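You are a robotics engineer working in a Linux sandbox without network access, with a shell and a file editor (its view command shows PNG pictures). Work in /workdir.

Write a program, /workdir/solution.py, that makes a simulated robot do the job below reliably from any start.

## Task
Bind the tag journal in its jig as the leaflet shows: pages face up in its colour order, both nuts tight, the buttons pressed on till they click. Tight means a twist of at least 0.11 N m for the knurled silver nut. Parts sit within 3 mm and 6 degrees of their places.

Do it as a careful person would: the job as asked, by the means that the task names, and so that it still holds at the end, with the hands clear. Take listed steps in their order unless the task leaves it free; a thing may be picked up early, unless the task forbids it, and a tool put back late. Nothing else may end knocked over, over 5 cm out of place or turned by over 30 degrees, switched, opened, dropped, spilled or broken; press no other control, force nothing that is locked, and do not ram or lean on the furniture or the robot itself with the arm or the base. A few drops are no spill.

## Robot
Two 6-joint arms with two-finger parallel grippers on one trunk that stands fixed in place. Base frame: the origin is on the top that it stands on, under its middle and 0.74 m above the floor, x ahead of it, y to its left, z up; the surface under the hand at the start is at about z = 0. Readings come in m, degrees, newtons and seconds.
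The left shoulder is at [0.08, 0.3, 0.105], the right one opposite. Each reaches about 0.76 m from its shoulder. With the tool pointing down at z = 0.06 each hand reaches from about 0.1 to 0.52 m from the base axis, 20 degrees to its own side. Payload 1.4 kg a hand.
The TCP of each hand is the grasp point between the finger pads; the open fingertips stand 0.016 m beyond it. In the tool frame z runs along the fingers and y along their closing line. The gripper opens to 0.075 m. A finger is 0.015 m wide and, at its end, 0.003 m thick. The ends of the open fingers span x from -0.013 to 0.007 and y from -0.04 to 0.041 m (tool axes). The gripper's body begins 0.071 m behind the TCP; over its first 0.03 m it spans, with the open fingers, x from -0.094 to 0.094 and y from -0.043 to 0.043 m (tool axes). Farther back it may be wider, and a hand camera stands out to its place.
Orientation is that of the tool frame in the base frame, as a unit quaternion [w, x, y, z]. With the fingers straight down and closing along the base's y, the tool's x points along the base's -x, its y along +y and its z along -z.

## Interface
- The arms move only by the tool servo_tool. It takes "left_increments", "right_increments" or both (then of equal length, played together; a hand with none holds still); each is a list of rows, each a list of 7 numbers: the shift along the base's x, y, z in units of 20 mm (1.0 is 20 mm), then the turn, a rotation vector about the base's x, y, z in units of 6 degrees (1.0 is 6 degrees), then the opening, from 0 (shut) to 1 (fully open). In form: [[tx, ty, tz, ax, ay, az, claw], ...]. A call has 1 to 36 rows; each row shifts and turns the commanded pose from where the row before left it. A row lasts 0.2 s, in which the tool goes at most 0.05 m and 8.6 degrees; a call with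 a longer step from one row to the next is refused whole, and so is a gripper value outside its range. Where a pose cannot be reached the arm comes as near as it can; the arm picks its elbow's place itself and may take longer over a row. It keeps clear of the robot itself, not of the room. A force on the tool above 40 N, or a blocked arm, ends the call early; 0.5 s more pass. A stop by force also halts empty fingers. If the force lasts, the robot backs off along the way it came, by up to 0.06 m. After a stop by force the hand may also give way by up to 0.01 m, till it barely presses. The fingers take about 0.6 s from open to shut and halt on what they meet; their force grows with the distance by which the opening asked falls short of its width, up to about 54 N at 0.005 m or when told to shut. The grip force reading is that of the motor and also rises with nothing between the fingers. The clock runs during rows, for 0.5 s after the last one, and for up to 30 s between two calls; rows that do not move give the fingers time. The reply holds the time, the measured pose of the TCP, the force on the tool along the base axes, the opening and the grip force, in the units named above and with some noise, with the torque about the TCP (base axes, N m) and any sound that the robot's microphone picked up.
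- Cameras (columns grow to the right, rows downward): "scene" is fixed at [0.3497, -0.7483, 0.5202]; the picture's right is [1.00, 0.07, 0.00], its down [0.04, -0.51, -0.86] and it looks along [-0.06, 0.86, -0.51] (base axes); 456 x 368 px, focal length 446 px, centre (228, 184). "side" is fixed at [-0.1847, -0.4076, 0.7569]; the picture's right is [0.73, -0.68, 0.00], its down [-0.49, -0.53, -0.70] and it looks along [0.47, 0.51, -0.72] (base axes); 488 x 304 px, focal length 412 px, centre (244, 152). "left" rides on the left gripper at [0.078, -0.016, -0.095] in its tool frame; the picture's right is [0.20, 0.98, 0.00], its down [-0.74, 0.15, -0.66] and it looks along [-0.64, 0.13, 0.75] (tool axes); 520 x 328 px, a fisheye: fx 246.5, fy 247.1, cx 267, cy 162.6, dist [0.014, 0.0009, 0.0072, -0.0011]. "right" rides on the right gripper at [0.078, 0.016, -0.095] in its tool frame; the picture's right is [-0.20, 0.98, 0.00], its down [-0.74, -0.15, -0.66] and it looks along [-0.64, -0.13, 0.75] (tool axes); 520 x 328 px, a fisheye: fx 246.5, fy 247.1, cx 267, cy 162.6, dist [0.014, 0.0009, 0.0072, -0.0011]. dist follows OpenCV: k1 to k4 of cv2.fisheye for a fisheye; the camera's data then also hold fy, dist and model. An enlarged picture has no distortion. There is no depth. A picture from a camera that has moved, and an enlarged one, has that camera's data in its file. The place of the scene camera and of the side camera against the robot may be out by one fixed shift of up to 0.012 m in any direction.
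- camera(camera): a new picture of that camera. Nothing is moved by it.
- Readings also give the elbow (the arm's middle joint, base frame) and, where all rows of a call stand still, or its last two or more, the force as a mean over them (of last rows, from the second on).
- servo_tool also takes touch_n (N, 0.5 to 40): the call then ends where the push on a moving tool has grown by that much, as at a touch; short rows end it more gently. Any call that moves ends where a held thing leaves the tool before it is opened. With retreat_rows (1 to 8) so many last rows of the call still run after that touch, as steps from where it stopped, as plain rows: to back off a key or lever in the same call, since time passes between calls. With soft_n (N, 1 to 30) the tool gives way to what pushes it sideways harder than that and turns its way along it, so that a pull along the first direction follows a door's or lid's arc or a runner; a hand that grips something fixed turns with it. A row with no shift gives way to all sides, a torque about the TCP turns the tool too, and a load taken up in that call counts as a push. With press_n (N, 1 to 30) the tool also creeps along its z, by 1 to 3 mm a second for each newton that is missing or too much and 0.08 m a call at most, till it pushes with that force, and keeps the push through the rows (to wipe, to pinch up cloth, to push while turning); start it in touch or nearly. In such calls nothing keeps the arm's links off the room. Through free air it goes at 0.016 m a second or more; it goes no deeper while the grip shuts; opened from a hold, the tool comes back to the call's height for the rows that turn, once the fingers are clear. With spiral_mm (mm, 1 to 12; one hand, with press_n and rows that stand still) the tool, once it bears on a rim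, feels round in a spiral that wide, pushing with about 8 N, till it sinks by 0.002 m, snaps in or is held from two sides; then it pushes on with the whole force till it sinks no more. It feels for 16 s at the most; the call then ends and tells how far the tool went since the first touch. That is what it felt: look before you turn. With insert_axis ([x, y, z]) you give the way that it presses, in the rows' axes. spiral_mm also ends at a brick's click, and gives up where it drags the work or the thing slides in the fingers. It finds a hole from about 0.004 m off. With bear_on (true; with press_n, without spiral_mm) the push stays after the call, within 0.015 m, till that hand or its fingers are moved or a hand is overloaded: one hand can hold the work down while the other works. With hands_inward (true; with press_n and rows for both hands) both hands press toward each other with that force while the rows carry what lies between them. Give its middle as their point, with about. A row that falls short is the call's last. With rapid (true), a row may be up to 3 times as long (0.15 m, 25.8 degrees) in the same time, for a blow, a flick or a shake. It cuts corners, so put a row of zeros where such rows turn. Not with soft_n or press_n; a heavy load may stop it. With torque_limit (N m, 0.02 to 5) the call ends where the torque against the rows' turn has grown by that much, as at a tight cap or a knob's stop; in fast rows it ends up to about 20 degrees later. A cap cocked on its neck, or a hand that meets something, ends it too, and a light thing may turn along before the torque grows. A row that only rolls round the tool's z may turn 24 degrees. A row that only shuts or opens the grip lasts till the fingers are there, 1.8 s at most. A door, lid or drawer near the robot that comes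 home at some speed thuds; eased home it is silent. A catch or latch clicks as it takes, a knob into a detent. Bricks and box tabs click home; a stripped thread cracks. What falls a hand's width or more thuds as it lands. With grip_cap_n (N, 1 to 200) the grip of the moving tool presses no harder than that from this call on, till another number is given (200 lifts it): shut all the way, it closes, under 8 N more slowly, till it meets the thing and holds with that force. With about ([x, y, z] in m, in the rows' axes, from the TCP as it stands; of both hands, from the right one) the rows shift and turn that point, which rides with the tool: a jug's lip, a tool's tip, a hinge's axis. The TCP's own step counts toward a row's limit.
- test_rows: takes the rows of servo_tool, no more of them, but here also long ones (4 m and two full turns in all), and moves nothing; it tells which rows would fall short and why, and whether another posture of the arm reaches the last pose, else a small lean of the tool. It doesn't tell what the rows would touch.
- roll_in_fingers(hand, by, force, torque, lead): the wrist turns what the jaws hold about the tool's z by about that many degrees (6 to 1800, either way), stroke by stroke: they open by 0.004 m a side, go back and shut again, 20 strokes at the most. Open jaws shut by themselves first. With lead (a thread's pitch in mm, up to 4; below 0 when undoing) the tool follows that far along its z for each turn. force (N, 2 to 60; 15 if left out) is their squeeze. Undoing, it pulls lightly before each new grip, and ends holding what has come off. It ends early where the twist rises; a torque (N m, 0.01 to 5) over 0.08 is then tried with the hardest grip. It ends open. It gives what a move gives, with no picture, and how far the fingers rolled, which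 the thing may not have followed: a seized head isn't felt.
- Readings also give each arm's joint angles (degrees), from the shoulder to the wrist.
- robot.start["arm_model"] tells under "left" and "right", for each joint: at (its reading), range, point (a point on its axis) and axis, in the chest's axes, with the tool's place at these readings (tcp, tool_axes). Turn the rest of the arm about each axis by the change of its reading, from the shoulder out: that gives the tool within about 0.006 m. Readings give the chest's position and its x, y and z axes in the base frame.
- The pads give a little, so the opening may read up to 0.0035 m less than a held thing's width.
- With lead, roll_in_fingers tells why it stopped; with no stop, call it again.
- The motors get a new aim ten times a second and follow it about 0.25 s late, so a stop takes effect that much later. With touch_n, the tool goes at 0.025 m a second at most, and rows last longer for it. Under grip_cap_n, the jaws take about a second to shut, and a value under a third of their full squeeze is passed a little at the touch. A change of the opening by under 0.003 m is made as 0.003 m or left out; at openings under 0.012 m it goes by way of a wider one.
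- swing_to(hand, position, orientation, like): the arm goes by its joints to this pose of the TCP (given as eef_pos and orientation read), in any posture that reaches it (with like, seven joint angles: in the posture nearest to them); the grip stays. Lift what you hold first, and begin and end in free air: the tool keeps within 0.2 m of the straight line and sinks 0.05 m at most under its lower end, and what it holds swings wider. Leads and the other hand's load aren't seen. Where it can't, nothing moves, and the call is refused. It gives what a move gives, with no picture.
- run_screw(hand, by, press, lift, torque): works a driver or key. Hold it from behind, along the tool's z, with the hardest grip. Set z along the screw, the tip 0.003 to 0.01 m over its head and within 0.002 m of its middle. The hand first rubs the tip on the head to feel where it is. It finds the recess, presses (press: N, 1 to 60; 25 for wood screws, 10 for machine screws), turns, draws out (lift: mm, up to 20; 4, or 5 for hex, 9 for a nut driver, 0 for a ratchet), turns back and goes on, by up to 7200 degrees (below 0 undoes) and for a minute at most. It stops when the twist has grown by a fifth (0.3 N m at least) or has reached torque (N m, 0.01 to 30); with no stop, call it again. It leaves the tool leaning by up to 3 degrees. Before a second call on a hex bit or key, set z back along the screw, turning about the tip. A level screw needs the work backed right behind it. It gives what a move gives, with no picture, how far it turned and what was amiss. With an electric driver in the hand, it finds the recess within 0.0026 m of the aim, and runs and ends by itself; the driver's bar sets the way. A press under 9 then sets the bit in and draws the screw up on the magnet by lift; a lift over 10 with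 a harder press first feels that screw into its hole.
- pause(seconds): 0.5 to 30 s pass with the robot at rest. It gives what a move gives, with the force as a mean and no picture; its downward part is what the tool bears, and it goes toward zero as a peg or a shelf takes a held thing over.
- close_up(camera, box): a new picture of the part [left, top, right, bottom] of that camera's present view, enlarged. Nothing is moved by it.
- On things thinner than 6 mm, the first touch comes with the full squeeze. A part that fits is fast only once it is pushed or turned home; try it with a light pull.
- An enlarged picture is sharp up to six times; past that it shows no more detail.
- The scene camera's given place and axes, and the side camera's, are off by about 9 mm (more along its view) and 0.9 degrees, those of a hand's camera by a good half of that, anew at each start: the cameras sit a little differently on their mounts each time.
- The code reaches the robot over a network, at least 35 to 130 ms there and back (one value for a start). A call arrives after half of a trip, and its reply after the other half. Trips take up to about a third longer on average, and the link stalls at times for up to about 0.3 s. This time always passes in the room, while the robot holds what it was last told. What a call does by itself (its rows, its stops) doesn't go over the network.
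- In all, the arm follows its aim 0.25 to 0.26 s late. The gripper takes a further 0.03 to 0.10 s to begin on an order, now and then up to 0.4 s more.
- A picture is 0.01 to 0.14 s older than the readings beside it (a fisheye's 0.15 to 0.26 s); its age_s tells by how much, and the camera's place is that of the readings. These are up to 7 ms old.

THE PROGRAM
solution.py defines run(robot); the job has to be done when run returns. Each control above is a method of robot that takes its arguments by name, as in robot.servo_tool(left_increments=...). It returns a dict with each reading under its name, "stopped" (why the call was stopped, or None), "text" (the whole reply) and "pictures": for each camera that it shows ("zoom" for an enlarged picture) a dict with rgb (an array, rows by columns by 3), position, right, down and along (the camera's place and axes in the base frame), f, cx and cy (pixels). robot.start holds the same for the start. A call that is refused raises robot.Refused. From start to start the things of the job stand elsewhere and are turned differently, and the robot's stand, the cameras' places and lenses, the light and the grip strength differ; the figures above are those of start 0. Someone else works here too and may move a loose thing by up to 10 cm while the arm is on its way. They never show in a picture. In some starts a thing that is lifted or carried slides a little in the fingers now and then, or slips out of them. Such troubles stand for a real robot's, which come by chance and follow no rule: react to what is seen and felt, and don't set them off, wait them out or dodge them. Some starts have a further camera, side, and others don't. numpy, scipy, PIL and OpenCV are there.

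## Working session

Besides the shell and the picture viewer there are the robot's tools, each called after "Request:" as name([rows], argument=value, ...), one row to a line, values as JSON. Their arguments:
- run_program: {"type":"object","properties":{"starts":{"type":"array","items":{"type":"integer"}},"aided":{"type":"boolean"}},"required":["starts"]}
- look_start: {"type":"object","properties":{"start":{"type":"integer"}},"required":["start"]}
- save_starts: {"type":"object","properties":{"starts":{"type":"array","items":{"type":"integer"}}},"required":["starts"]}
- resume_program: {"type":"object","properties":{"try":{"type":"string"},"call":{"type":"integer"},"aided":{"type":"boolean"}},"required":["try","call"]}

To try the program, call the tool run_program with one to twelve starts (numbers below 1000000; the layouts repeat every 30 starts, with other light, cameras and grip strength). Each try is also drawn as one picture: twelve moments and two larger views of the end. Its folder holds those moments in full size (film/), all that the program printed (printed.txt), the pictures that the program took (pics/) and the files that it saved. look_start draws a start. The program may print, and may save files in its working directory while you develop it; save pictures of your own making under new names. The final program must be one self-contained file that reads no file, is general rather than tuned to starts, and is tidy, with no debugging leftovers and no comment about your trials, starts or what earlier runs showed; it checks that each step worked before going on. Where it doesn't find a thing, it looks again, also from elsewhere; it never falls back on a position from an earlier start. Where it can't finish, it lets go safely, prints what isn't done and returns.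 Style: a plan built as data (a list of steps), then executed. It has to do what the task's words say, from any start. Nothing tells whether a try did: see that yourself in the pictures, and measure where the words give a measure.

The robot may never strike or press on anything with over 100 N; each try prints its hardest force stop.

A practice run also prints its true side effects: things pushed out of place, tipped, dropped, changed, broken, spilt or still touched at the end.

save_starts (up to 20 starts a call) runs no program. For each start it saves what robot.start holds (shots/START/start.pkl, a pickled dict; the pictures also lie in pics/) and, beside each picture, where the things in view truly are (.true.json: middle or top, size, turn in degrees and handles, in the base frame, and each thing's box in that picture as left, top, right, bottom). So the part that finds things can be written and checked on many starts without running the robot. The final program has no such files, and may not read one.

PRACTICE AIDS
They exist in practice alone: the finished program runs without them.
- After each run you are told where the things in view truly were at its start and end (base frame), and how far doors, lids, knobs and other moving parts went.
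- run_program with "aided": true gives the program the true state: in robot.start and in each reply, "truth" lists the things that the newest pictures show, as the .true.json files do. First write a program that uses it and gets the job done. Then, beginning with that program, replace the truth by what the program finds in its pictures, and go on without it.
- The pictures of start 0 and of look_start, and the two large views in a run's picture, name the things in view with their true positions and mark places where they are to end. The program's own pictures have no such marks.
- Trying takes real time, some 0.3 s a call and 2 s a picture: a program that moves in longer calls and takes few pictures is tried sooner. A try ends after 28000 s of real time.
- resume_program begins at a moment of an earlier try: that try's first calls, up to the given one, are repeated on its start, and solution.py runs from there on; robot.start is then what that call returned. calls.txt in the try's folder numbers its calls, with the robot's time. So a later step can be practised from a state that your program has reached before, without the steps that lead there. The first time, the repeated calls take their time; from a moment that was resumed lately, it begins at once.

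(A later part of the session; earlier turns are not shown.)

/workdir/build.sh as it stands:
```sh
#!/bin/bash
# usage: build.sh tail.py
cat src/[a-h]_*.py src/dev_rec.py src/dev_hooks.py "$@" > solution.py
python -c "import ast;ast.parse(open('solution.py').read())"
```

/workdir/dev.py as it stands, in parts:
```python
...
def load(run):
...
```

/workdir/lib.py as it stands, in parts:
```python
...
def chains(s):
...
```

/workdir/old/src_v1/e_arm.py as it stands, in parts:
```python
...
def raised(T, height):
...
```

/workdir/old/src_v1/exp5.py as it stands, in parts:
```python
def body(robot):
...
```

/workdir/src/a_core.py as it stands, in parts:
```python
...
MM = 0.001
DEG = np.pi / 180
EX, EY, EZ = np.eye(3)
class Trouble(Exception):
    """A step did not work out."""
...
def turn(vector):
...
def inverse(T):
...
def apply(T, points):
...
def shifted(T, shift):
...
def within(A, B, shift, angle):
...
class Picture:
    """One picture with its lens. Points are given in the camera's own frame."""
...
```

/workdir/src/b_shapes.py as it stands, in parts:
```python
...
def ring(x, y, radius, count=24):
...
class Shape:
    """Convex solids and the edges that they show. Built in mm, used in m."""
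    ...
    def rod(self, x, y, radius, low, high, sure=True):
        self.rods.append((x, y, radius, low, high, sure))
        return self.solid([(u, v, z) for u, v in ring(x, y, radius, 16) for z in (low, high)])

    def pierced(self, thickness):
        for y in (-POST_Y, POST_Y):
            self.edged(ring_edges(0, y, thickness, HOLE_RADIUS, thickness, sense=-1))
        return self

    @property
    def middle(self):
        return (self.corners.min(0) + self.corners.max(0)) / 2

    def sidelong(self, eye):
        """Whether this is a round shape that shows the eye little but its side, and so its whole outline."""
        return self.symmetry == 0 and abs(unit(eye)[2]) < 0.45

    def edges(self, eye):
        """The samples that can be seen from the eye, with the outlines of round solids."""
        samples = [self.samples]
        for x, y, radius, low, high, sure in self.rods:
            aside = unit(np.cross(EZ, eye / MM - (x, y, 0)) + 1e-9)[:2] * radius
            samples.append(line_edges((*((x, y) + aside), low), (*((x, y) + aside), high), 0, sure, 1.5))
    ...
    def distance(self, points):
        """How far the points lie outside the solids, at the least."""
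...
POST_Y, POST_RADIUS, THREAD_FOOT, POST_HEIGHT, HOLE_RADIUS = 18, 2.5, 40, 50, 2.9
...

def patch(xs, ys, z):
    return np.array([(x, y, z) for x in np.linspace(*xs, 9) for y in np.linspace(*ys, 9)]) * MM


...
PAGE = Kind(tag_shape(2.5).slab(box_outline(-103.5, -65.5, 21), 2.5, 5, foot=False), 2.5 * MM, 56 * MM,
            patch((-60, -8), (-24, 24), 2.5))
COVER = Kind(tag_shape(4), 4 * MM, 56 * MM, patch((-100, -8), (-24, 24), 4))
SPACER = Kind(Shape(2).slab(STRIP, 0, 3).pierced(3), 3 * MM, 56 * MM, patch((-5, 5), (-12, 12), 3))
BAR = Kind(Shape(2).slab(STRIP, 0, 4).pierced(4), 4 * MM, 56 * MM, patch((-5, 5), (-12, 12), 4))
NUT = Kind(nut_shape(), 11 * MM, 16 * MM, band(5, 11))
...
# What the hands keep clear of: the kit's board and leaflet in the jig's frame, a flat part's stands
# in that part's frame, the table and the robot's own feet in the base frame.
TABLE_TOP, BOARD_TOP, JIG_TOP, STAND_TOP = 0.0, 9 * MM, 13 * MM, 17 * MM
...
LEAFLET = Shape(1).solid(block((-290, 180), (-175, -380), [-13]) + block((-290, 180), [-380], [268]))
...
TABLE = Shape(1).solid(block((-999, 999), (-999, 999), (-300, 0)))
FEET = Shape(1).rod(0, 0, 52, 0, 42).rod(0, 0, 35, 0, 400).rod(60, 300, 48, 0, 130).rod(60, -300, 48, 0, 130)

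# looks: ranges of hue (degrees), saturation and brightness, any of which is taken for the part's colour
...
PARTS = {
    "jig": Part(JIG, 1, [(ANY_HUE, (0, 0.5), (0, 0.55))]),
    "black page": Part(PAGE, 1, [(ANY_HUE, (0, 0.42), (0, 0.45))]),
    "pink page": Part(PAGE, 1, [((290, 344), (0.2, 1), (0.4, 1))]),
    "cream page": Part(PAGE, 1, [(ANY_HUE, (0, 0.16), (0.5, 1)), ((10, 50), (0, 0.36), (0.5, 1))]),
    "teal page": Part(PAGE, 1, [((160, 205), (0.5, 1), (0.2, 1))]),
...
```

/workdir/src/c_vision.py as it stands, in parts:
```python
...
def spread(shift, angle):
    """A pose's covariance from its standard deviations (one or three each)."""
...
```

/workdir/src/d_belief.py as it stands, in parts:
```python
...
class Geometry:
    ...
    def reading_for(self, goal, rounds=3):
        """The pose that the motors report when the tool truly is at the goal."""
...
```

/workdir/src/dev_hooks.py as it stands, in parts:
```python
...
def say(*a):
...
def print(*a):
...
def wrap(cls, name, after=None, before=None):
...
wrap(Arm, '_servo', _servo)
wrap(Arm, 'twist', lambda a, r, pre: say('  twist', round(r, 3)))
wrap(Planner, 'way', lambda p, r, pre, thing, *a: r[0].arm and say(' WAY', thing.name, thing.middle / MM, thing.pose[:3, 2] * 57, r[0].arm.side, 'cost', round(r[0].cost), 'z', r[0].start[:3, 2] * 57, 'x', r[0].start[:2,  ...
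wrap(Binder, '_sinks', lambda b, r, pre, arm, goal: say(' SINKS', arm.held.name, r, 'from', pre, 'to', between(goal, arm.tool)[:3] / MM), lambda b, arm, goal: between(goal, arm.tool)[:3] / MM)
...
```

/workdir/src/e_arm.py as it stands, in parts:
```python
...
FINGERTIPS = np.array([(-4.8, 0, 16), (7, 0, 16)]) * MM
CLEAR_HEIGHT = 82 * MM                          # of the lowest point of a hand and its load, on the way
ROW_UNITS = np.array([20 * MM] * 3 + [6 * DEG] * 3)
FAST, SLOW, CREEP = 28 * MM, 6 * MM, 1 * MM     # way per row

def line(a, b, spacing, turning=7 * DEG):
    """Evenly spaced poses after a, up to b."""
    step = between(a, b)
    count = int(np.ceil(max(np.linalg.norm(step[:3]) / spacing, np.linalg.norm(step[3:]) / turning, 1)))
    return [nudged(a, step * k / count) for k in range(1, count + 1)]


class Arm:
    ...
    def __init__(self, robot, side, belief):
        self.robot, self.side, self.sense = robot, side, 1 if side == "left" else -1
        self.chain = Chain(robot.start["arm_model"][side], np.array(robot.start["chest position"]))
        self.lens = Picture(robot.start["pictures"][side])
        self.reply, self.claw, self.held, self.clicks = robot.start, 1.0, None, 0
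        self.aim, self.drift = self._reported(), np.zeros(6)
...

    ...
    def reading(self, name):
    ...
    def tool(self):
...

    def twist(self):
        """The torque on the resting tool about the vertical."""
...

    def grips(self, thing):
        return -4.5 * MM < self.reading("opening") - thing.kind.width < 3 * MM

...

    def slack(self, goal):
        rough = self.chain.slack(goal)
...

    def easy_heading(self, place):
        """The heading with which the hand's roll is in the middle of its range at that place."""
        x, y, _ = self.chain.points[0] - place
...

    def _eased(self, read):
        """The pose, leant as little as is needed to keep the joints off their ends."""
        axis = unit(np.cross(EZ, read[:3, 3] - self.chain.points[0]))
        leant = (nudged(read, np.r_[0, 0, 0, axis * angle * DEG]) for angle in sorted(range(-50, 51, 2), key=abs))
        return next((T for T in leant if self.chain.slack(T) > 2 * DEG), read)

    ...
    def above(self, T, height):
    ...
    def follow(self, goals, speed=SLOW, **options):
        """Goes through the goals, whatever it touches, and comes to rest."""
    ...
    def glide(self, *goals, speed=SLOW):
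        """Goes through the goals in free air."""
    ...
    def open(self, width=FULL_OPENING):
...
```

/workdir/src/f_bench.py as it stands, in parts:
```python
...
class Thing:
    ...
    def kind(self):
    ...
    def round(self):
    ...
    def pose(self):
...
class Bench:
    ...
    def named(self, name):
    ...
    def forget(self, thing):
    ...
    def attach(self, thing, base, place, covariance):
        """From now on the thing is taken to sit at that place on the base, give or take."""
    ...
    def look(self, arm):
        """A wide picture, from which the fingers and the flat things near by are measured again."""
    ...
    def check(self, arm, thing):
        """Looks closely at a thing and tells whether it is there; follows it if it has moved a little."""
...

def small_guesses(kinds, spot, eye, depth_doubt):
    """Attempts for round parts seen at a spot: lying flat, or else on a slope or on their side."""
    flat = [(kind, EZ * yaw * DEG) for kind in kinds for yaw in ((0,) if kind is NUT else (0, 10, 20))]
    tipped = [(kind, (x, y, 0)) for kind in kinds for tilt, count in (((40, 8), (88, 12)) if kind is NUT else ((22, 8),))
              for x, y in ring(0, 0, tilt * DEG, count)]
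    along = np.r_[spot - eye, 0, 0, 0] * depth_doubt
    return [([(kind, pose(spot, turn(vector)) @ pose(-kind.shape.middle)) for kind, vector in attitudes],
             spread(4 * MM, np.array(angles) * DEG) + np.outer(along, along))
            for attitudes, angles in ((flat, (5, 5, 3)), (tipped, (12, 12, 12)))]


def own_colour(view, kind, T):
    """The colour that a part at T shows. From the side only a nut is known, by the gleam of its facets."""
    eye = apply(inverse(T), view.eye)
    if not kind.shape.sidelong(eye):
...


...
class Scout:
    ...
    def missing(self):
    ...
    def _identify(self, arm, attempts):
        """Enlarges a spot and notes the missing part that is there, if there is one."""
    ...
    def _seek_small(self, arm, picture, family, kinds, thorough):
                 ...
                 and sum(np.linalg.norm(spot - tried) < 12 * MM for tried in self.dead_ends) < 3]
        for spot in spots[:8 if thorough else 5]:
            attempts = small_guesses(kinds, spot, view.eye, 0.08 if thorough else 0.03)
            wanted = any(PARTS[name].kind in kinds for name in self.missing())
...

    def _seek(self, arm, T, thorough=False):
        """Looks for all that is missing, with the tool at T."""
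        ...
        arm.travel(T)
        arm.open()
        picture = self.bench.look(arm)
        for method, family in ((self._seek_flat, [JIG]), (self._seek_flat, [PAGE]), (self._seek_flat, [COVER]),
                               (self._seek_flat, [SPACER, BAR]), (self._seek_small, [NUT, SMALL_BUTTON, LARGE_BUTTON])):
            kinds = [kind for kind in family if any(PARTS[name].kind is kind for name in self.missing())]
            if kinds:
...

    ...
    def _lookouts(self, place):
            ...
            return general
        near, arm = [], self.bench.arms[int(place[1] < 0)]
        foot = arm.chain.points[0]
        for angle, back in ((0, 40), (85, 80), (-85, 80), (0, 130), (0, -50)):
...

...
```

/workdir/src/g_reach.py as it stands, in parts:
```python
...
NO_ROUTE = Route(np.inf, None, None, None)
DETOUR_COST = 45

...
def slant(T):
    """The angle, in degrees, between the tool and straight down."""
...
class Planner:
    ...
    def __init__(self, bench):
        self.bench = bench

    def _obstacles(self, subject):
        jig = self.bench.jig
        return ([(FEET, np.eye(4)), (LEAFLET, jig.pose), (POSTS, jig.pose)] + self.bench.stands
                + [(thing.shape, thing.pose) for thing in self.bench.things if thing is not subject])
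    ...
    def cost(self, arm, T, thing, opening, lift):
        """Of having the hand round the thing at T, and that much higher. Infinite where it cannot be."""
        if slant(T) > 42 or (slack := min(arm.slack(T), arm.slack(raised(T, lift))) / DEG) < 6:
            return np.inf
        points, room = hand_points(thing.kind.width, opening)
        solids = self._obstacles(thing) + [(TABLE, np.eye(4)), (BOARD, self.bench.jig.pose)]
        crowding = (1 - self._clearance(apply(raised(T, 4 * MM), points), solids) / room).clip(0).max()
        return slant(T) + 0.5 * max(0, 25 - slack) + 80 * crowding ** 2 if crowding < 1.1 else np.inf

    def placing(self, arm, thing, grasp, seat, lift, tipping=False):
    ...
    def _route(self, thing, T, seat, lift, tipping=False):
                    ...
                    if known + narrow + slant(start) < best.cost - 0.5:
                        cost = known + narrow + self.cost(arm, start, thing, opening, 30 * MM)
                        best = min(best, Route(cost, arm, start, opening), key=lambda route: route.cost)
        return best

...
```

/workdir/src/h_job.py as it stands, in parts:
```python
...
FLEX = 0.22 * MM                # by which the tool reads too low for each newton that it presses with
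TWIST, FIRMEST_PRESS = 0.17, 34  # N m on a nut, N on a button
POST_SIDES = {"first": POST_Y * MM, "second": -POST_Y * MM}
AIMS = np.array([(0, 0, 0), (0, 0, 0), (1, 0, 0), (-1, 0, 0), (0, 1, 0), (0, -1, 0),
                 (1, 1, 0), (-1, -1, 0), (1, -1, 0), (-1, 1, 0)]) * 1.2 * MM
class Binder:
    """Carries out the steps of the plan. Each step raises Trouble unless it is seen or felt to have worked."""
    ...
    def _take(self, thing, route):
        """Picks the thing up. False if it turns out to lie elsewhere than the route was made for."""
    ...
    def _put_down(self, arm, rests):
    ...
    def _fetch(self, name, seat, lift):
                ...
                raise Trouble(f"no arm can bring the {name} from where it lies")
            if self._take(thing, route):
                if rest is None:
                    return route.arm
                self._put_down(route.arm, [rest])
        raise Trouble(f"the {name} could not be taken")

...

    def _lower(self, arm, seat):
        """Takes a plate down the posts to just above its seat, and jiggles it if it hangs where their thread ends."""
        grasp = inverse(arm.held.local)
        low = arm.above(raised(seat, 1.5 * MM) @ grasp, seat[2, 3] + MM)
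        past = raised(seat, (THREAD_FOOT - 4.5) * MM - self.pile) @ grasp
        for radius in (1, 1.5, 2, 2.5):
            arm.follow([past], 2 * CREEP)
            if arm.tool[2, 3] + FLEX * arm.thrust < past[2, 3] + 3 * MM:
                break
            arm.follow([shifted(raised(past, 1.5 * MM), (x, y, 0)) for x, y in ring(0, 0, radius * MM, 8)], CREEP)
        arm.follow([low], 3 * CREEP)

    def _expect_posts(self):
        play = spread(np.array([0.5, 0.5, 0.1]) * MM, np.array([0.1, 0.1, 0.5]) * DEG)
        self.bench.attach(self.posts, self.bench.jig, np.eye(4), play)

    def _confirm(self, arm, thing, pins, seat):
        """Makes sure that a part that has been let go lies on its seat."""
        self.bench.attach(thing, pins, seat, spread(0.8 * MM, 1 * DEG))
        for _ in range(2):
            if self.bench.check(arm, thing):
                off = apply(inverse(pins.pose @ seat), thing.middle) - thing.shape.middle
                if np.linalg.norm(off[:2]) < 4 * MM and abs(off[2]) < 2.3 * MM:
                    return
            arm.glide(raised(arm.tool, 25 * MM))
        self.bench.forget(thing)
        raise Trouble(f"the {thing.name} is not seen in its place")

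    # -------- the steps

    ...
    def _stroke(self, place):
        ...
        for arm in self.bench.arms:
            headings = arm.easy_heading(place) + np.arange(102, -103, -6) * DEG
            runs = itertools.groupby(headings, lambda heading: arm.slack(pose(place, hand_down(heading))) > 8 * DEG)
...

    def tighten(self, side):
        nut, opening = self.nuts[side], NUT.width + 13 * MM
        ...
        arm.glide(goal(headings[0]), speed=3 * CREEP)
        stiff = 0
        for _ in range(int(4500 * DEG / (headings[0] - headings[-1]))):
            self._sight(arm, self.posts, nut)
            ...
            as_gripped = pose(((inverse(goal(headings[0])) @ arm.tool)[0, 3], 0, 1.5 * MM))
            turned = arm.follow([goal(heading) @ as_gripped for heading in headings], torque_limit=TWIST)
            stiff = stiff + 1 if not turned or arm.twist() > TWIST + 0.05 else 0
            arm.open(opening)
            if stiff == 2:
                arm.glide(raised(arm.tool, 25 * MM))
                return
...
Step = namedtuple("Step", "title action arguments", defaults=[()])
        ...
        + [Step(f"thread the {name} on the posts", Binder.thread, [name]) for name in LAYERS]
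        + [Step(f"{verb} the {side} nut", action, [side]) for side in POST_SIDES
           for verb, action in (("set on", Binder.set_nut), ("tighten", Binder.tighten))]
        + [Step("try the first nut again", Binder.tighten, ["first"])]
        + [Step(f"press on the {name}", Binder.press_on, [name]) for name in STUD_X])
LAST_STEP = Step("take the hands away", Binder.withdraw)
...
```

```bash
cd /workdir && ./tr.py 24:2 733..739 -w 170; cat > off35.py <<'E'
from lib import *
from scipy.optimize import differential_evolution
P=pickle.load(open('runs/026_start2/probe.pkl','rb'))
def cyl(p,c,r,h): return np.maximum(np.linalg.norm(p[...,:2]-c,axis=-1)-r,p[...,2]-h)
def spheres(side): return np.array([(1,0,10),(-10,20,-11),(-10,-20,-11),(-44,0,-85),(-44,0,-125),(-44,0,-170),(78,16 if side=='right' else -16,-95),(-70,20,-60),(-70,-20,-60),(0,40,-65),(0,-40,-65)])*MM
for name,sl,c in (('own',slice(0,200),(.06,-.3)),('pole',slice(200,300),(0,0)),('other',slice(300,360),(.06,-.3))):
    D=[p for p in P[sl] if 'row 1,' not in p[2]]
    W=np.array([apply(T,spheres(s)) for s,T,t,w in D])*1000; y=np.array(['would meet' in t for s,T,t,w in D]); c=np.array(c)*1000
    def margin(v):
        rad=np.array([5,8,8,v[2],v[2],v[2],v[3],v[4],v[4],v[4],v[4]]); return (cyl(W,c+v[5:7],v[0],v[1])-rad).min(1)
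    f=lambda v: np.mean(1/(1+np.exp(np.clip(margin(v)*np.where(y,-1,1)/2,-30,30))))
    r=differential_evolution(f,[(20,90),(40,300),(20,70),(0,50),(0,30),(-30,30),(-30,30)],seed=1,maxiter=150,tol=1e-4)
    m=margin(r.x); print(name,r.x.round(),'err',np.sum((m<0)!=y),'of',len(y),'missed',np.sort(m[y&(m>0)]).round(),'over',np.sort(m[~y&(m<0)]).round())
ch=chains(2)['right']
print('own, r<.105:')
for s,T,t,w in sorted(P[:200],key=lambda p:np.hypot(p[1][0,3]-.06,p[1][1,3]+.3)):
    d=np.array([.06,-.3])-T[:2,3]; r=np.linalg.norm(d)
    if r<.105: print(f"r{r*1e3:.0f} z{T[2,3]*1e3:.0f} h{((np.arctan2(T[1,0],T[0,0])-np.arctan2(d[1],d[0]))/DEG+180)%360-180:.0f} l{-np.arcsin(T[2,0])/DEG:.0f}{' X'*('meet' in t)}",end='; ')
E
python off35.py
```

```text
[733] servo r 3 tool [330.0 -18.1 74.1] lag [-0.1 0.1 -0.1] F [-2 -2 -1] Mz 0.06 op 29.1 0.0
[734] servo r 7 tool [330.8 -16.7 97.4] lag [0.8 1.5 -1.7] F [-3 -4 -2] Mz 0.04 op 29.1 0.0
[734] STATE 734 (17, 'tighten the first nut')
[734] STEP set on the second nut
[734] WAY nut [127.2 -257.1 8.6] [-52.8 18.0 -11.8] right cost 144 z [-32.6 13.6 -44.8] x [-0.8 0.2] op 34 
[735] servo r 33 tool [137.2 -261.3 76.1] lag [-0.3 -0.0 2.2] F [0 -1 1] Mz 0.02 op 29.1 0.0
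[736] servo r 3 tool [137.4 -261.0 75.9] lag [0.1 0.3 0.9] F [-2 -1 0] Mz 0.02 op 34.1 0.2
[738] obs r nut False q47/48/50 sh1.00 chi7/11/9 [7.8 -2.0 -10.8 2.2 7.3 -1.3] at [132.3 -258.9 9.8] T[5,1,-3] y-108 t0
[739] servo r 22 tool [211.4 -202.9 117.4] lag [-0.5 0.4 -2.6] F [-3 -2 -2] Mz -0.05 op 34.1 0.1
own [ 50. 168.  53.  20.  21.   6. -10.] err 10 of 199 missed [ 0.  0.  3.  7.  7. 11. 11. 16.] over [-9. -6.]
pole [ 21. 115.  61.   1.  12.   3.  -4.] err 10 of 92 missed [ 8. 12. 13. 16. 19. 19. 23. 24. 24. 33.] over []
other [ 72. 209.  60.  10.  26. -30.   2.] err 2 of 56 missed [] over [-28.  -1.]
own, r<.105:
r71 z100 h-46 l-0 X; r73 z50 h-71 l-21 X; r74 z50 h47 l6 X; r74 z50 h-108 l-0 X; r76 z100 h51 l-0 X; r77 z18 h77 l-7 X; r77 z100 h-0 l20 X; r77 z18 h-96 l-0 X; r77 z50 h41 l-0 X; r78 z18 h34 l-0 X; r78 z50 h35 l-0 X; r78 z100 h18 l19 X; r79 z50 h-17 l-8 X; r79 z18 h47 l23 X; r79 z18 h-37 l-0 X; r79 z100 h18 l-0 X; r79 z50 h-111 l-14 X; r81 z50 h-21 l-40; r81 z100 h5 l-0 X; r82 z50 h1 l-0 X; r82 z50 h-16 l-0 X; r82 z50 h78 l-19 X; r83 z50 h92 l-0 X; r83 z50 h82 l-35 X; r83 z50 h-93 l-14 X; r83 z50 h4 l-8 X; r84 z100 h50 l-0 X; r84 z50 h37 l-0 X; r84 z18 h46 l26 X; r84 z100 h38 l-0; r84 z50 h-109 l-5 X; r86 z100 h39 l-0; r87 z50 h-78 l-30 X; r87 z50 h-25 l-17; r89 z50 h-41 l-10; r89 z18 h106 l-31 X; r89 z50 h42 l21 X; r90 z18 h31 l-0 X; r90 z100 h14 l8 X; r92 z50 h-32 l-0; r92 z18 h17 l24 X; r93 z18 h-84 l-17 X; r93 z50 h-105 l-26 X; r93 z50 h56 l-0 X; r94 z50 h-107 l13 X; r94 z50 h-46 l-0 X; r94 z100 h73 l-0; r95 z18 h72 l-0 X; r97 z100 h-101 l-0; r97 z18 h39 l5 X; r98 z18 h-69 l29 X; r99 z50 h-61 l-0 X; r99 z18 h-10 l-36; r99 z100 h40 l-0; r100 z18 h29 l-20 X; r101 z50 h-60 l-0 X; r102 z50 h-71 l30 X; r102 z50 h87 l-19; r102 z18 h49 l-1 X; r103 z100 h52 l-0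; r103 z50 h16 l-0 X; 
```

```bash
cd /workdir && cp -r src old/src_024 && cat > /tmp/ed.py <<'E'
def sub(path, old, new, count=1):
    s = open('/workdir/src/' + path).read()
    assert s.count(old) >= 1, (path, old)
    assert count != 1 or s.count(old) == 1, (path, old, s.count(old))
    open('/workdir/src/' + path, 'w').write(s.replace(old, new))
def cut(path, start, end, new):
    s = open('/workdir/src/' + path).read()
    i = s.index(start); j = s.index(end, i)
    open('/workdir/src/' + path, 'w').write(s[:i] + new + s[j:])
E
cp /tmp/ed.py ed.py && python - <<'E'
from ed import *
# self-collision
sub('b_shapes.py', "FEET = Shape(1).rod(0, 0, 52, 0, 42).rod(0, 0, 35, 0, 400).rod(60, 300, 48, 0, 130).rod(60, -300, 48, 0, 130)\n",
"""FEET = Shape(1).rod(0, 0, 52, 0, 42).rod(0, 0, 35, 0, 400).rod(60, 300, 58, 0, 170).rod(60, -300, 58, 0, 170)
""")
sub('e_arm.py', "CLEAR_HEIGHT = 82", """HAND_BALLS = np.array([(0, 0, 0, 14), (-44, 0, -85, 56), (-44, 0, -130, 56), (-44, 0, -175, 56),     # middle, radius
                       (0, -40, -65, 22), (0, 40, -65, 22), (70, 0, -95, 18)]) * MM
CLEAR_HEIGHT = 82""")
cut('e_arm.py', "    def slack(self, goal):", "    def easy_heading", '''    def _leeway(self, read):
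        """How far the arm is from its joints' ends and from the robot's body; a millimetre counts as a degree."""
        room = (FEET.distance(apply(read, HAND_BALLS[:, :3])) - HAND_BALLS[:, 3]).min()
        return min(self.chain.slack(read), (room / MM + 6) * DEG)

    def slack(self, goal):
        rough = self._leeway(goal)
        return self._leeway(self.geometry.reading_for(goal, rounds=1)) if -10 * DEG < rough < 40 * DEG else rough

''')
sub('e_arm.py', "to keep the joints off their ends.", "to keep within the arm's leeway.")
sub('e_arm.py', "if self.chain.slack(T) > 2 * DEG), read)", "if self._leeway(T) > 2 * DEG), read)")
sub('e_arm.py', "turning=7 * DEG", "turning=8.4 * DEG")
cut('e_arm.py', "    def twist(self):", "    def grips", '''    @property
    def twist(self):
        """The torque on the tool about the vertical."""
        return self.reading("moment")[2]

''')
sub('dev_hooks.py', "wrap(Arm, 'twist', lambda a, r, pre: say('  twist', round(r, 3)))\n", "")
E
cat > off35.py <<'E'
from lib import *
P=pickle.load(open('runs/026_start2/probe.pkl','rb'))
for name,sl in (('own',slice(0,200)),('pole',slice(200,300)),('other',slice(300,360))):
    D=[p for p in P[sl] if 'row 1,' not in p[2]]
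    A=np.array([(FEET.distance(apply(T, HAND_BALLS[:, :3])) - HAND_BALLS[:, 3]) for s,T,t,w in D])*1e3; m=A.min(1); y=np.array(['would meet' in t for s,T,t,w in D])
    print(name,'missed',np.sort(m[y&(m>0)]).round(),'over',[(round(a.min()),int(a.argmin())) for a in A[~y&(m<0)]])
    for (s,T,t,w),mm,yy in zip(D,m,y):
        if yy and mm>5: print('   ',(T[:3,3]*1e3).round(),T[:3,0].round(1),round(mm),t[40:130])
E
python off35.py
```

```text
own missed [ 2.  3.  6.  6.  7.  8.  9. 11.] over [(-4, 5), (-1, 1), (-12, 5), (-11, 5), (-6, 6), (-8, 6), (-26, 6), (-24, 6), (-13, 5), (-10, 4), (-15, 6), (-3, 6), (-3, 5), (-5, 5), (-7, 4), (-21, 6), (-1, 6), (-1, 5), (-9, 4), (-21, 4), (-1, 4), (-22, 5)]
    [ 197. -296.   18.] [-0.8 -0.6  0. ] 11 2: the arm would meet the robot's body; short by 0.014 m and 0.0 degrees; no clear posture
    [ 184. -214.   18.] [-0.8 -0.5  0. ] 6 2: the arm would meet the robot's body; short by 0.01 m and 0.0 degrees; no clear posture 
    [ 202. -298.   18.] [-0.8 -0.5 -0.2] 9 2: the arm would meet the robot's body; short by 0.018 m and 0.0 degrees; no clear posture
    [ 198. -299.   50.] [-0.8 -0.6 -0.3] 6 2: the arm would meet the robot's body; short by 0.006 m and 0.0 degrees; no clear posture
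    [ 155. -180.   18.] [-0.5 -0.8  0. ] 8 2: the arm would meet the robot's body; short by 0.015 m and 0.0 degrees; no clear posture
    [ 135. -268.  100.] [-0.9 -0.5  0. ] 7 2: the arm would meet the robot's body; short by 0.024 m and 0.0 degrees; no clear posture
pole missed [ 6. 11. 12. 16.] over [(-21, 3), (-13, 1), (-7, 1), (-25, 1), (-4, 6), (-22, 1), (-1, 5), (-15, 1), (-11, 5), (-2, 6), (-7, 1), (-30, 6), (-15, 1), (-19, 5), (-2, 3), (0, 6), (-15, 5), (-3, 6)]
    [  37. -109.   50.] [-0.7 -0.7  0. ] 12 1: the arm would meet the robot's body; short by 0.016 m and 1.0 degrees; another posture 
    [  44. -112.   18.] [1.  0.2 0. ] 11 1: the arm would meet the robot's body; short by 0.03 m and 23.0 degrees; another posture 
    [ 18. -68.  50.] [-0.8 -0.   0.6] 6 2: the arm would meet the robot's body; short by 0.006 m and 0.0 degrees; no clear posture
    [  33. -105.   18.] [-0.4 -0.8 -0.5] 16 1: the arm would meet the robot's body; short by 0.053 m and 8.0 degrees; another posture 
other missed [ 4.  4.  5.  8. 10. 10.] over [(-11, 1), (-3, 4)]
    [  83. -210.   50.] [-0.8 -0.3  0.5] 10 : the arm would meet the robot's body; short by 0.041 m and 0.0 degrees; no clear posture 
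    [  67. -194.   50.] [ 0.6  0.5 -0.6] 8 : the arm would meet the robot's body; short by 0.035 m and 0.0 degrees; no clear posture 
    [ 103. -182.   18.] [ 1. -0.  0.] 5 : the arm would meet the robot's body; short by 0.03 m and 0.0 degrees; no clear posture r
    [  87. -186.   18.] [-0.9 -0.4  0. ] 10 : the arm would meet the robot's body; short by 0.012 m and 0.0 degrees; no clear posture 
```

```bash
cd /workdir && cat > off35.py <<'E'
from lib import *
from scipy.optimize import differential_evolution
P=[p for p in pickle.load(open('runs/026_start2/probe.pkl','rb')) if 'row 1' not in p[2]]
T=np.array([p[1] for p in P]); sg=np.array([1 if p[0]=='right' else -1 for p in P]); y=np.array(['would meet' in p[2] for p in P])
def cyl(p,c,r,h): return np.maximum(np.linalg.norm(p[...,:2]-c,axis=-1)-r,p[...,2]-h)
def margin(v):
    B=np.array([(0,0,0,14),(-44,0,v[10],v[0]),(-44,0,-130,v[0]),(-44,0,-175,v[0]),(v[1],v[2],v[3],v[4]),(0,30,-50,v[5]),(0,-30,-50,v[5])],float)
    C=B[None,:,:3]*np.c_[np.ones(len(sg)),sg,np.ones(len(sg))][:,None]
    W=np.einsum('nij,nkj->nki',T[:,:3,:3],C)+T[:,None,:3,3]*1e3
    d=np.min([cyl(W,(60,-300),v[6],v[7]),cyl(W,(0,0),v[8],400),cyl(W,(0,0),52,42)],axis=0)
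    return (d-B[:,3]).min(1)-(sg<0)*v[9]
f=lambda v: np.mean(np.where(y,3,1)/(1+np.exp(np.clip(margin(v)*np.where(y,-1,1)/2,-30,30))))
for seed in (1,2):
    r=differential_evolution(f,[(30,70),(50,110),(-20,40),(-130,-60),(5,45),(0,25),(40,70),(80,250),(15,50),(0,30),(-110,-60)],seed=seed,maxiter=200,tol=1e-4)
    m=margin(r.x); print(r.x.round(),'missed',np.sort(m[y&(m>0)]).round(),'over',np.sort(m[~y&(m<0)]).round())
E
python off35.py
```

```text
[  50.   88.   15. -129.    8.   21.   64.  189.   35.   14.  -92.] missed [5.] over [-22. -21. -19. -19. -17. -16. -15. -15. -15. -13. -10. -10.  -9.  -9.  -9.  -8.  -7.  -6.  -6.  -5.  -5.  -5.  -4.  -4.  -4.  -3.  -2.  -2.  -1.  -1.  -0.]
[  50.   88.   15. -129.    7.   21.   64.  189.   35.   14.  -92.] missed [5.] over [-22. -21. -19. -19. -17. -16. -15. -15. -15. -13. -10. -10.  -9.  -9.  -9.  -8.  -7.  -6.  -6.  -5.  -5.  -5.  -4.  -4.  -4.  -3.  -2.  -2.  -1.  -1.  -0.]
```

```bash
cd /workdir && python - <<'E'
from ed import *
sub('b_shapes.py', "FEET = Shape(1).rod(0, 0, 52, 0, 42).rod(0, 0, 35, 0, 400).rod(60, 300, 58, 0, 170).rod(60, -300, 58, 0, 170)\n", "")
sub('b_shapes.py', "# in that part's frame, the table and the robot's own feet in the base frame.", "# in that part's frame, the table in the base frame.")
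sub('b_shapes.py', "def patch(xs, ys, z):", '''def body_shape(sense):
    """The robot's pole and its arms' feet, with the room that the arm on that side has to leave them."""
    pole = Shape(1).rod(0, 0, 52, 0, 42).rod(0, 0, 35, 0, 400)
    return pole.rod(60, 300 * sense, 66, 0, 190).rod(60, -300 * sense, 82, 0, 190)


def hand_balls(sense):
    """Middle (tool frame) and radius of the balls that stand for the hand's bulk."""
    return np.array([(0, 0, 0, 14), (0, -30, -50, 21), (0, 30, -50, 21), (88, -15 * sense, -129, 10),
                     (-44, 0, -92, 51), (-44, 0, -130, 51), (-44, 0, -175, 51)]) * MM


def patch(xs, ys, z):''')
cut('e_arm.py', "HAND_BALLS", "CLEAR_HEIGHT = 82", "")
sub('e_arm.py', "room = (FEET.distance(apply(read, HAND_BALLS[:, :3])) - HAND_BALLS[:, 3]).min()", "room = (self.body.distance(apply(read, self.balls[:, :3])) - self.balls[:, 3]).min()")
sub('e_arm.py', "        self.lens = Picture(", "        self.body, self.balls = body_shape(self.sense), hand_balls(self.sense)\n        self.lens = Picture(")
sub('g_reach.py', "[(FEET, np.eye(4)), (LEAFLET", "[(LEAFLET")
sub('g_reach.py', "DETOUR_COST = 45", "DETOUR_COST, MISHAP_COST = 45, 20")
sub('g_reach.py', """        self.bench = bench

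    def _obstacles""", """        self.bench, self.mishaps = bench, []

    def _obstacles""")
sub('g_reach.py', """        if slant(T) > 42 or (slack := min(arm.slack(T), arm.slack(raised(T, lift))) / DEG) < 6:
            return np.inf
""", """        steepest, least_slack = (50, 2.5) if thing.holder else (42, 6)
        if slant(T) > steepest or (slack := min(arm.slack(T), arm.slack(raised(T, lift))) / DEG) < least_slack:
            return np.inf
""")
sub('g_reach.py', """        return slant(T) + 0.5 * max(0, 25 - slack) + 80 * crowding ** 2 if crowding < 1.1 else np.inf
""", """        strain = 0.5 * max(0, 25 - slack) + max(0, 10 - slack)
        return slant(T) + strain + 80 * crowding ** 2 if crowding < 1.1 else np.inf
""")
sub('g_reach.py', """                        cost = known + narrow + self.cost(arm, start, thing, opening, 30 * MM)
""", """                        cost = known + narrow + self.cost(arm, start, thing, opening, 30 * MM)
                        cost += MISHAP_COST * sum(within(start, mishap, 15 * MM, 17 * DEG) for mishap in self.mishaps)
""")
sub('h_job.py', """            if self._take(thing, route):
                if rest is None:
                    return route.arm
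                self._put_down(route.arm, [rest])
""", """            try:
                if not self._take(thing, route):
                    continue
            except Trouble:
                self.planner.mishaps.append(route.start)
                raise
            if rest is None:
                return route.arm
            self._put_down(route.arm, [rest])
""")
cut('h_job.py', "    def _lower(self, arm, seat):", "    def _expect_posts", '''    def _lower(self, arm, seat):
        """Takes a plate down the posts to just above its seat.

        Where it catches on the step at the foot of their thread, it is lifted a little and tried again.
        """
        def goal(height, shift=0.0):
            return shifted(raised(seat, height - self.pile) @ inverse(arm.held.local), shift)

        for aim in np.vstack([AIMS / 2, AIMS[::-1]]):
            arm.follow([goal((THREAD_FOOT - 5.5) * MM, aim)], 2 * SLOW)
            if arm.tool[2, 3] < goal(max((THREAD_FOOT - 2) * MM, self.pile + 2 * MM))[2, 3]:
                break
            arm.glide(goal((THREAD_FOOT + 5) * MM))
        else:
            raise Trouble(f"the {arm.held.name} sticks on the posts")
        arm.follow([arm.above(goal(self.pile + 1.5 * MM), seat[2, 3] + MM)], 4 * CREEP)

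''')
cut('h_job.py', "    def _confirm(self", "    # -------- the steps", '''    def _confirm(self, arm, thing, pins, seat):
        """Makes sure that a part that has been let go lies on its seat."""
        allowed = (3.5 * MM, 12 * DEG) if thing.round else (2 * MM, 4 * DEG)
        for _ in range(2):
            self.bench.attach(thing, pins, seat, spread(0.8 * MM, 1 * DEG))
            if self.bench.check(arm, thing) and within(pins.pose @ seat, thing.pose, *allowed):
                return
            arm.glide(raised(arm.tool, 25 * MM))
        self.bench.forget(thing)
        raise Trouble(f"the {thing.name} is not seen in its place")

''')
sub('h_job.py', "TWIST, FIRMEST_PRESS = 0.17, 34  # N m on a nut, N on a button", "FIRMEST_PRESS = 34              # N, on a button\nSNUG, TIGHT = (0.11, 1), (0.17, 2)      # a nut's twist (N m), and in how many strokes it has to be met")
sub('h_job.py', "np.arange(102, -103, -6)", "np.arange(104, -105, -8)")
sub('h_job.py', "    def tighten(self, side):", "    def tighten(self, side, twist, strokes):")
sub('h_job.py', "        stiff = 0\n", "")
sub('h_job.py', """torque_limit=TWIST)
            stiff = stiff + 1 if not turned or arm.twist() > TWIST + 0.05 else 0
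            arm.open(opening)
            if stiff == 2:
""", """torque_limit=twist)
            strokes -= not turned or arm.twist > twist + WRIST_FRICTION
            arm.open(opening)
            if strokes == 0:
""")
sub('h_job.py', "FIRMEST_PRESS = 34 ", "WRIST_FRICTION = 0.06           # N m\nFIRMEST_PRESS = 34 ")
cut('h_job.py', '        + [Step(f"{verb} the', '        + [Step(f"press on', '''        + [Step("set on the first nut", Binder.set_nut, ["first"]),
           Step("run the first nut down", Binder.tighten, ["first", *SNUG]),
           Step("set on the second nut", Binder.set_nut, ["second"]),
           Step("tighten the second nut", Binder.tighten, ["second", *TIGHT]),
           Step("tighten the first nut", Binder.tighten, ["first", *TIGHT])]
''')
# searching
cut('f_bench.py', "def small_guesses", "def own_colour", '''def small_guesses(kinds, spot, eye, depth_doubt):
    """Attempts for round parts seen at a spot: lying flat, there or beside it, or else aslant or on their side."""
    flat = [(kind, spot, EZ * yaw * DEG) for kind in kinds for yaw in ((0,) if kind is NUT else (0, 10, 20))]
    beside = [(kind, spot + (x, y, 0), vector) for kind, _, vector in flat for x, y in ring(0, 0, 0.45 * kind.width, 5)]
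    tipped = [(kind, spot, (x, y, 0)) for kind in kinds
              for tilt, count in (((40, 8), (88, 12)) if kind is NUT else ((22, 8),))
              for x, y in ring(0, 0, tilt * DEG, count)]
    along = np.r_[spot - eye, 0, 0, 0] * depth_doubt
    return [([(kind, pose(place, turn(vector)) @ pose(-kind.shape.middle)) for kind, place, vector in attitudes],
             spread(4 * MM, np.array(angles) * DEG) + np.outer(along, along))
            for attitudes, angles in ((flat, (5, 5, 3)), (beside, (5, 5, 3)), (tipped, (12, 12, 12)))]


''')
sub('f_bench.py', """        for spot in spots[:8 if thorough else 5]:
""", """        spots.sort(key=lambda spot: any(shape.distance(apply(inverse(T), spot)) < 10 * MM for shape, T in self.bench.stands))
        for spot in spots[:8 if thorough else 5]:
""")
sub('f_bench.py', '''    def _seek(self, arm, T, thorough=False):''', '''    def _seek_on_posts(self, arm):
        """Tries whether a missing flat part hangs on the posts or leans on their tips."""
        kinds = {PARTS[name].kind for name in self.missing()} & {PAGE, COVER, SPACER, BAR}
        for jig in self.bench.named("jig"):
            guesses = [(kind, jig.pose @ pose(EZ * height * MM, turn(-EY * pitch * DEG))) for kind in kinds
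                       for height in (THREAD_FOOT - 2, POST_HEIGHT) for pitch in (0, 7, 14, 21)]
            if guesses and np.linalg.norm(jig.pose[:3, 3] - arm.tool[:3, 3]) < 0.16:
                self._identify(arm, [(guesses, spread(3 * MM, 4 * DEG))])

    def _seek(self, arm, T, thorough=False):''')
sub('f_bench.py', """        picture = self.bench.look(arm)
        for method""", """        picture = self.bench.look(arm)
        if thorough:
            self._seek_on_posts(arm)
        for method""")
sub('f_bench.py', """        near, arm = [], self.bench.arms[int(place[1] < 0)]
""", """        near = [(arm, arm.above(arm.tool, CLEAR_HEIGHT)) for arm in self.bench.arms
                if np.linalg.norm(arm.tool[:2, 3] - place[:2]) < 0.1]
        arm = self.bench.arms[int(place[1] < 0)]
""")
E
./tr.py 24 -g SEATED | awk '{print $NF,$(NF-1),$(NF-2),$(NF-3),$(NF-4),$(NF-5)}' | tr -d '[]' | awk 'NF==6{printf "%.1f/%.1f ", sqrt($4*$4+$5*$5+$6*$6), sqrt($1*$1+$2*$2+$3*$3)}'; echo; (python off30.py 0 2 3 5 19 23 27 17 > /tmp/a.txt 2>&1 & python off30.py 1 4 7 16 21 26 28 12 > /tmp/b.txt 2>&1; wait; cat /tmp/a.txt /tmp/b.txt)
```

```text
0 1s pink pag:r34/10 cream pa:l21/0 spacer:l26/5 red cove:r35/10 brass ba:r34/10
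2 10s black pa:l33/5 spacer:l28/5 spacer:r24/0 cream pa:l36/5 spacer:r20/0 teal pag:l33/5 yellow p:l33/5 purple p:l34/5 red cove:r20/0 nut:r69/20
3 4s black pa:l50/15 cream pa:l51/15 teal pag:l50/15 yellow p:r39/10 purple p:l51/15
5 2s pink pag:r34/10 cream pa:l21/0 spacer:l26/5 red cove:r35/10 brass ba:r34/10 nut:l20/0
19 2s pink pag:r34/10 cream pa:l21/0 spacer:l26/5 red cove:r35/10 brass ba:r34/10 nut:r29/5
23 11s black pa:l50/15 cream pa:l51/15 teal pag:l50/15 yellow p:r39/10 purple p:l51/15 nut:r45/0
27 4s black pa:l50/15 cream pa:l51/15 teal pag:l50/15 yellow p:r39/10 purple p:l51/15
17 1s black pa:l24/0 cream pa:l23/0 teal pag:l21/0 yellow p:l21/0 purple p:l21/0
1 10s black pa:r36/10 cream pa:r36/10 teal pag:r60/20 purple p:l19/0>(0.34,-0.00) nut:r151/40>(0.15,0.00)
4 11s pink pag:r34/10 cream pa:l21/0 spacer:l26/5 red cove:r36/10 brass ba:r34/10 nut:r314/25>(0.15,0.00) nut:r29/5
7 4s black pa:l32/5 pink pag:l27/5 teal pag:l22/0 red cove:l59/20
16 3s black pa:r35/10 cream pa:r36/10 teal pag:r59/20 purple p:l19/0>(0.34,-0.00)
21 1s black pa:l24/0 pink pag:l29/5 red cove:r35/10 brass ba:l23/5
26 5s pink pag:l40/10 red cove:r48/15 brass ba:l32/10 nut:l29/5
28 3s black pa:r35/10 cream pa:r35/10 teal pag:r59/20 purple p:l19/0>(0.34,-0.00)
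12 1s black pa:l33/5 spacer:l28/5 spacer:r24/0 cream pa:l36/5 spacer:r20/0 teal pag:l33/5 yellow p:l33/5 purple p:l34/5 red cove:r20/0awk: cmd. line:1: (FILENAME=- FNR=1) fatal: attempt to access field -1
```

```bash
cd /workdir && python - <<'E'
import pickle,numpy as np,re
L=pickle.load(open('/workdir/runs/025_start0/log.pkl','rb'))
for a,b in ((1,30),(1200,1248)):
    print([(len(k.get('left_increments') or k['right_increments']),round(r['wall'],1)) for n,k,r in L[a:b] if n=='servo_tool'])
L=pickle.load(open('/workdir/runs/026_start2/log.pkl','rb'))
print([(len(k.get('left_increments') or k['right_increments']),round(r['wall'],1)) for n,k,r in L if n=='servo_tool'])
for s in range(3):
    o=[]
    for l in open(f'/workdir/runs/024_start{s}/trace.txt'):
        if 'SEATED' in l:
            v=np.array(l.split('[')[-1].strip(']\n').split(),float); o.append(f"{np.linalg.norm(v[:3]):.1f}/{np.linalg.norm(v[3:]):.0f}")
    print(*o)
E
```

```text
[(18, 2.3), (3, 0.7), (10, 1.7), (7, 1.2), (5, 1.0), (5, 4.5), (7, 3.3), (19, 6.4), (7, 2.8), (7, 2.7), (4, 1.9), (5, 4.5), (5, 1.9), (5, 2.3), (3, 1.4), (8, 4.6), (5, 4.4), (4, 3.2), (5, 4.2), (3, 2.1)]
[(32, 3.5), (24, 3.4), (24, 2.8), (24, 3.6), (14, 1.8), (14, 2.4), (17, 2.0), (18, 2.2), (14, 1.8), (18, 2.0), (18, 2.6), (18, 2.1), (18, 2.1), (17, 2.0), (19, 2.7), (17, 2.2), (19, 2.9), (15, 2.4), (15, 1.9), (15, 2.6), (22, 3.4), (16, 2.8), (22, 2.4), (7, 1.8)]
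[(21, 2.6), (3, 0.8), (3, 0.9), (14, 1.7), (12, 1.6), (30, 3.5), (36, 4.4), (2, 0.7)]
1.0/0 0.5/1 0.4/1 1.1/0 0.7/0 2.7/1 0.2/0 0.5/1 0.9/0 2.8/1 0.7/0 0.4/1 0.4/1 0.2/1 0.2/0 0.1/0
1.0/0 1.0/0 0.5/0 1.0/0 0.6/0 0.4/0 0.5/0 0.3/0 0.8/0 0.5/0 0.4/0 3.5/10 0.5/1 1.0/0 0.5/0 0.5/0
1.5/0 0.4/0 0.6/0 0.6/0 0.6/0 0.8/1 0.4/0 0.7/0 0.9/0 0.5/0 0.4/1 0.6/0 0.3/0 0.5/0 0.2/0
```

```bash
cd /workdir && cat src/[a-h]_*.py > /tmp/final.py && (python -m pyflakes /tmp/final.py 2>&1 | head; grep -n 'stiff\|FEET\|TWIST' /tmp/final.py; awk 'length>120{c++} END{print c" long lines"}' /tmp/final.py) ; ./build.sh
```

```text
python3.13: No module named pyflakes
11 long lines
```

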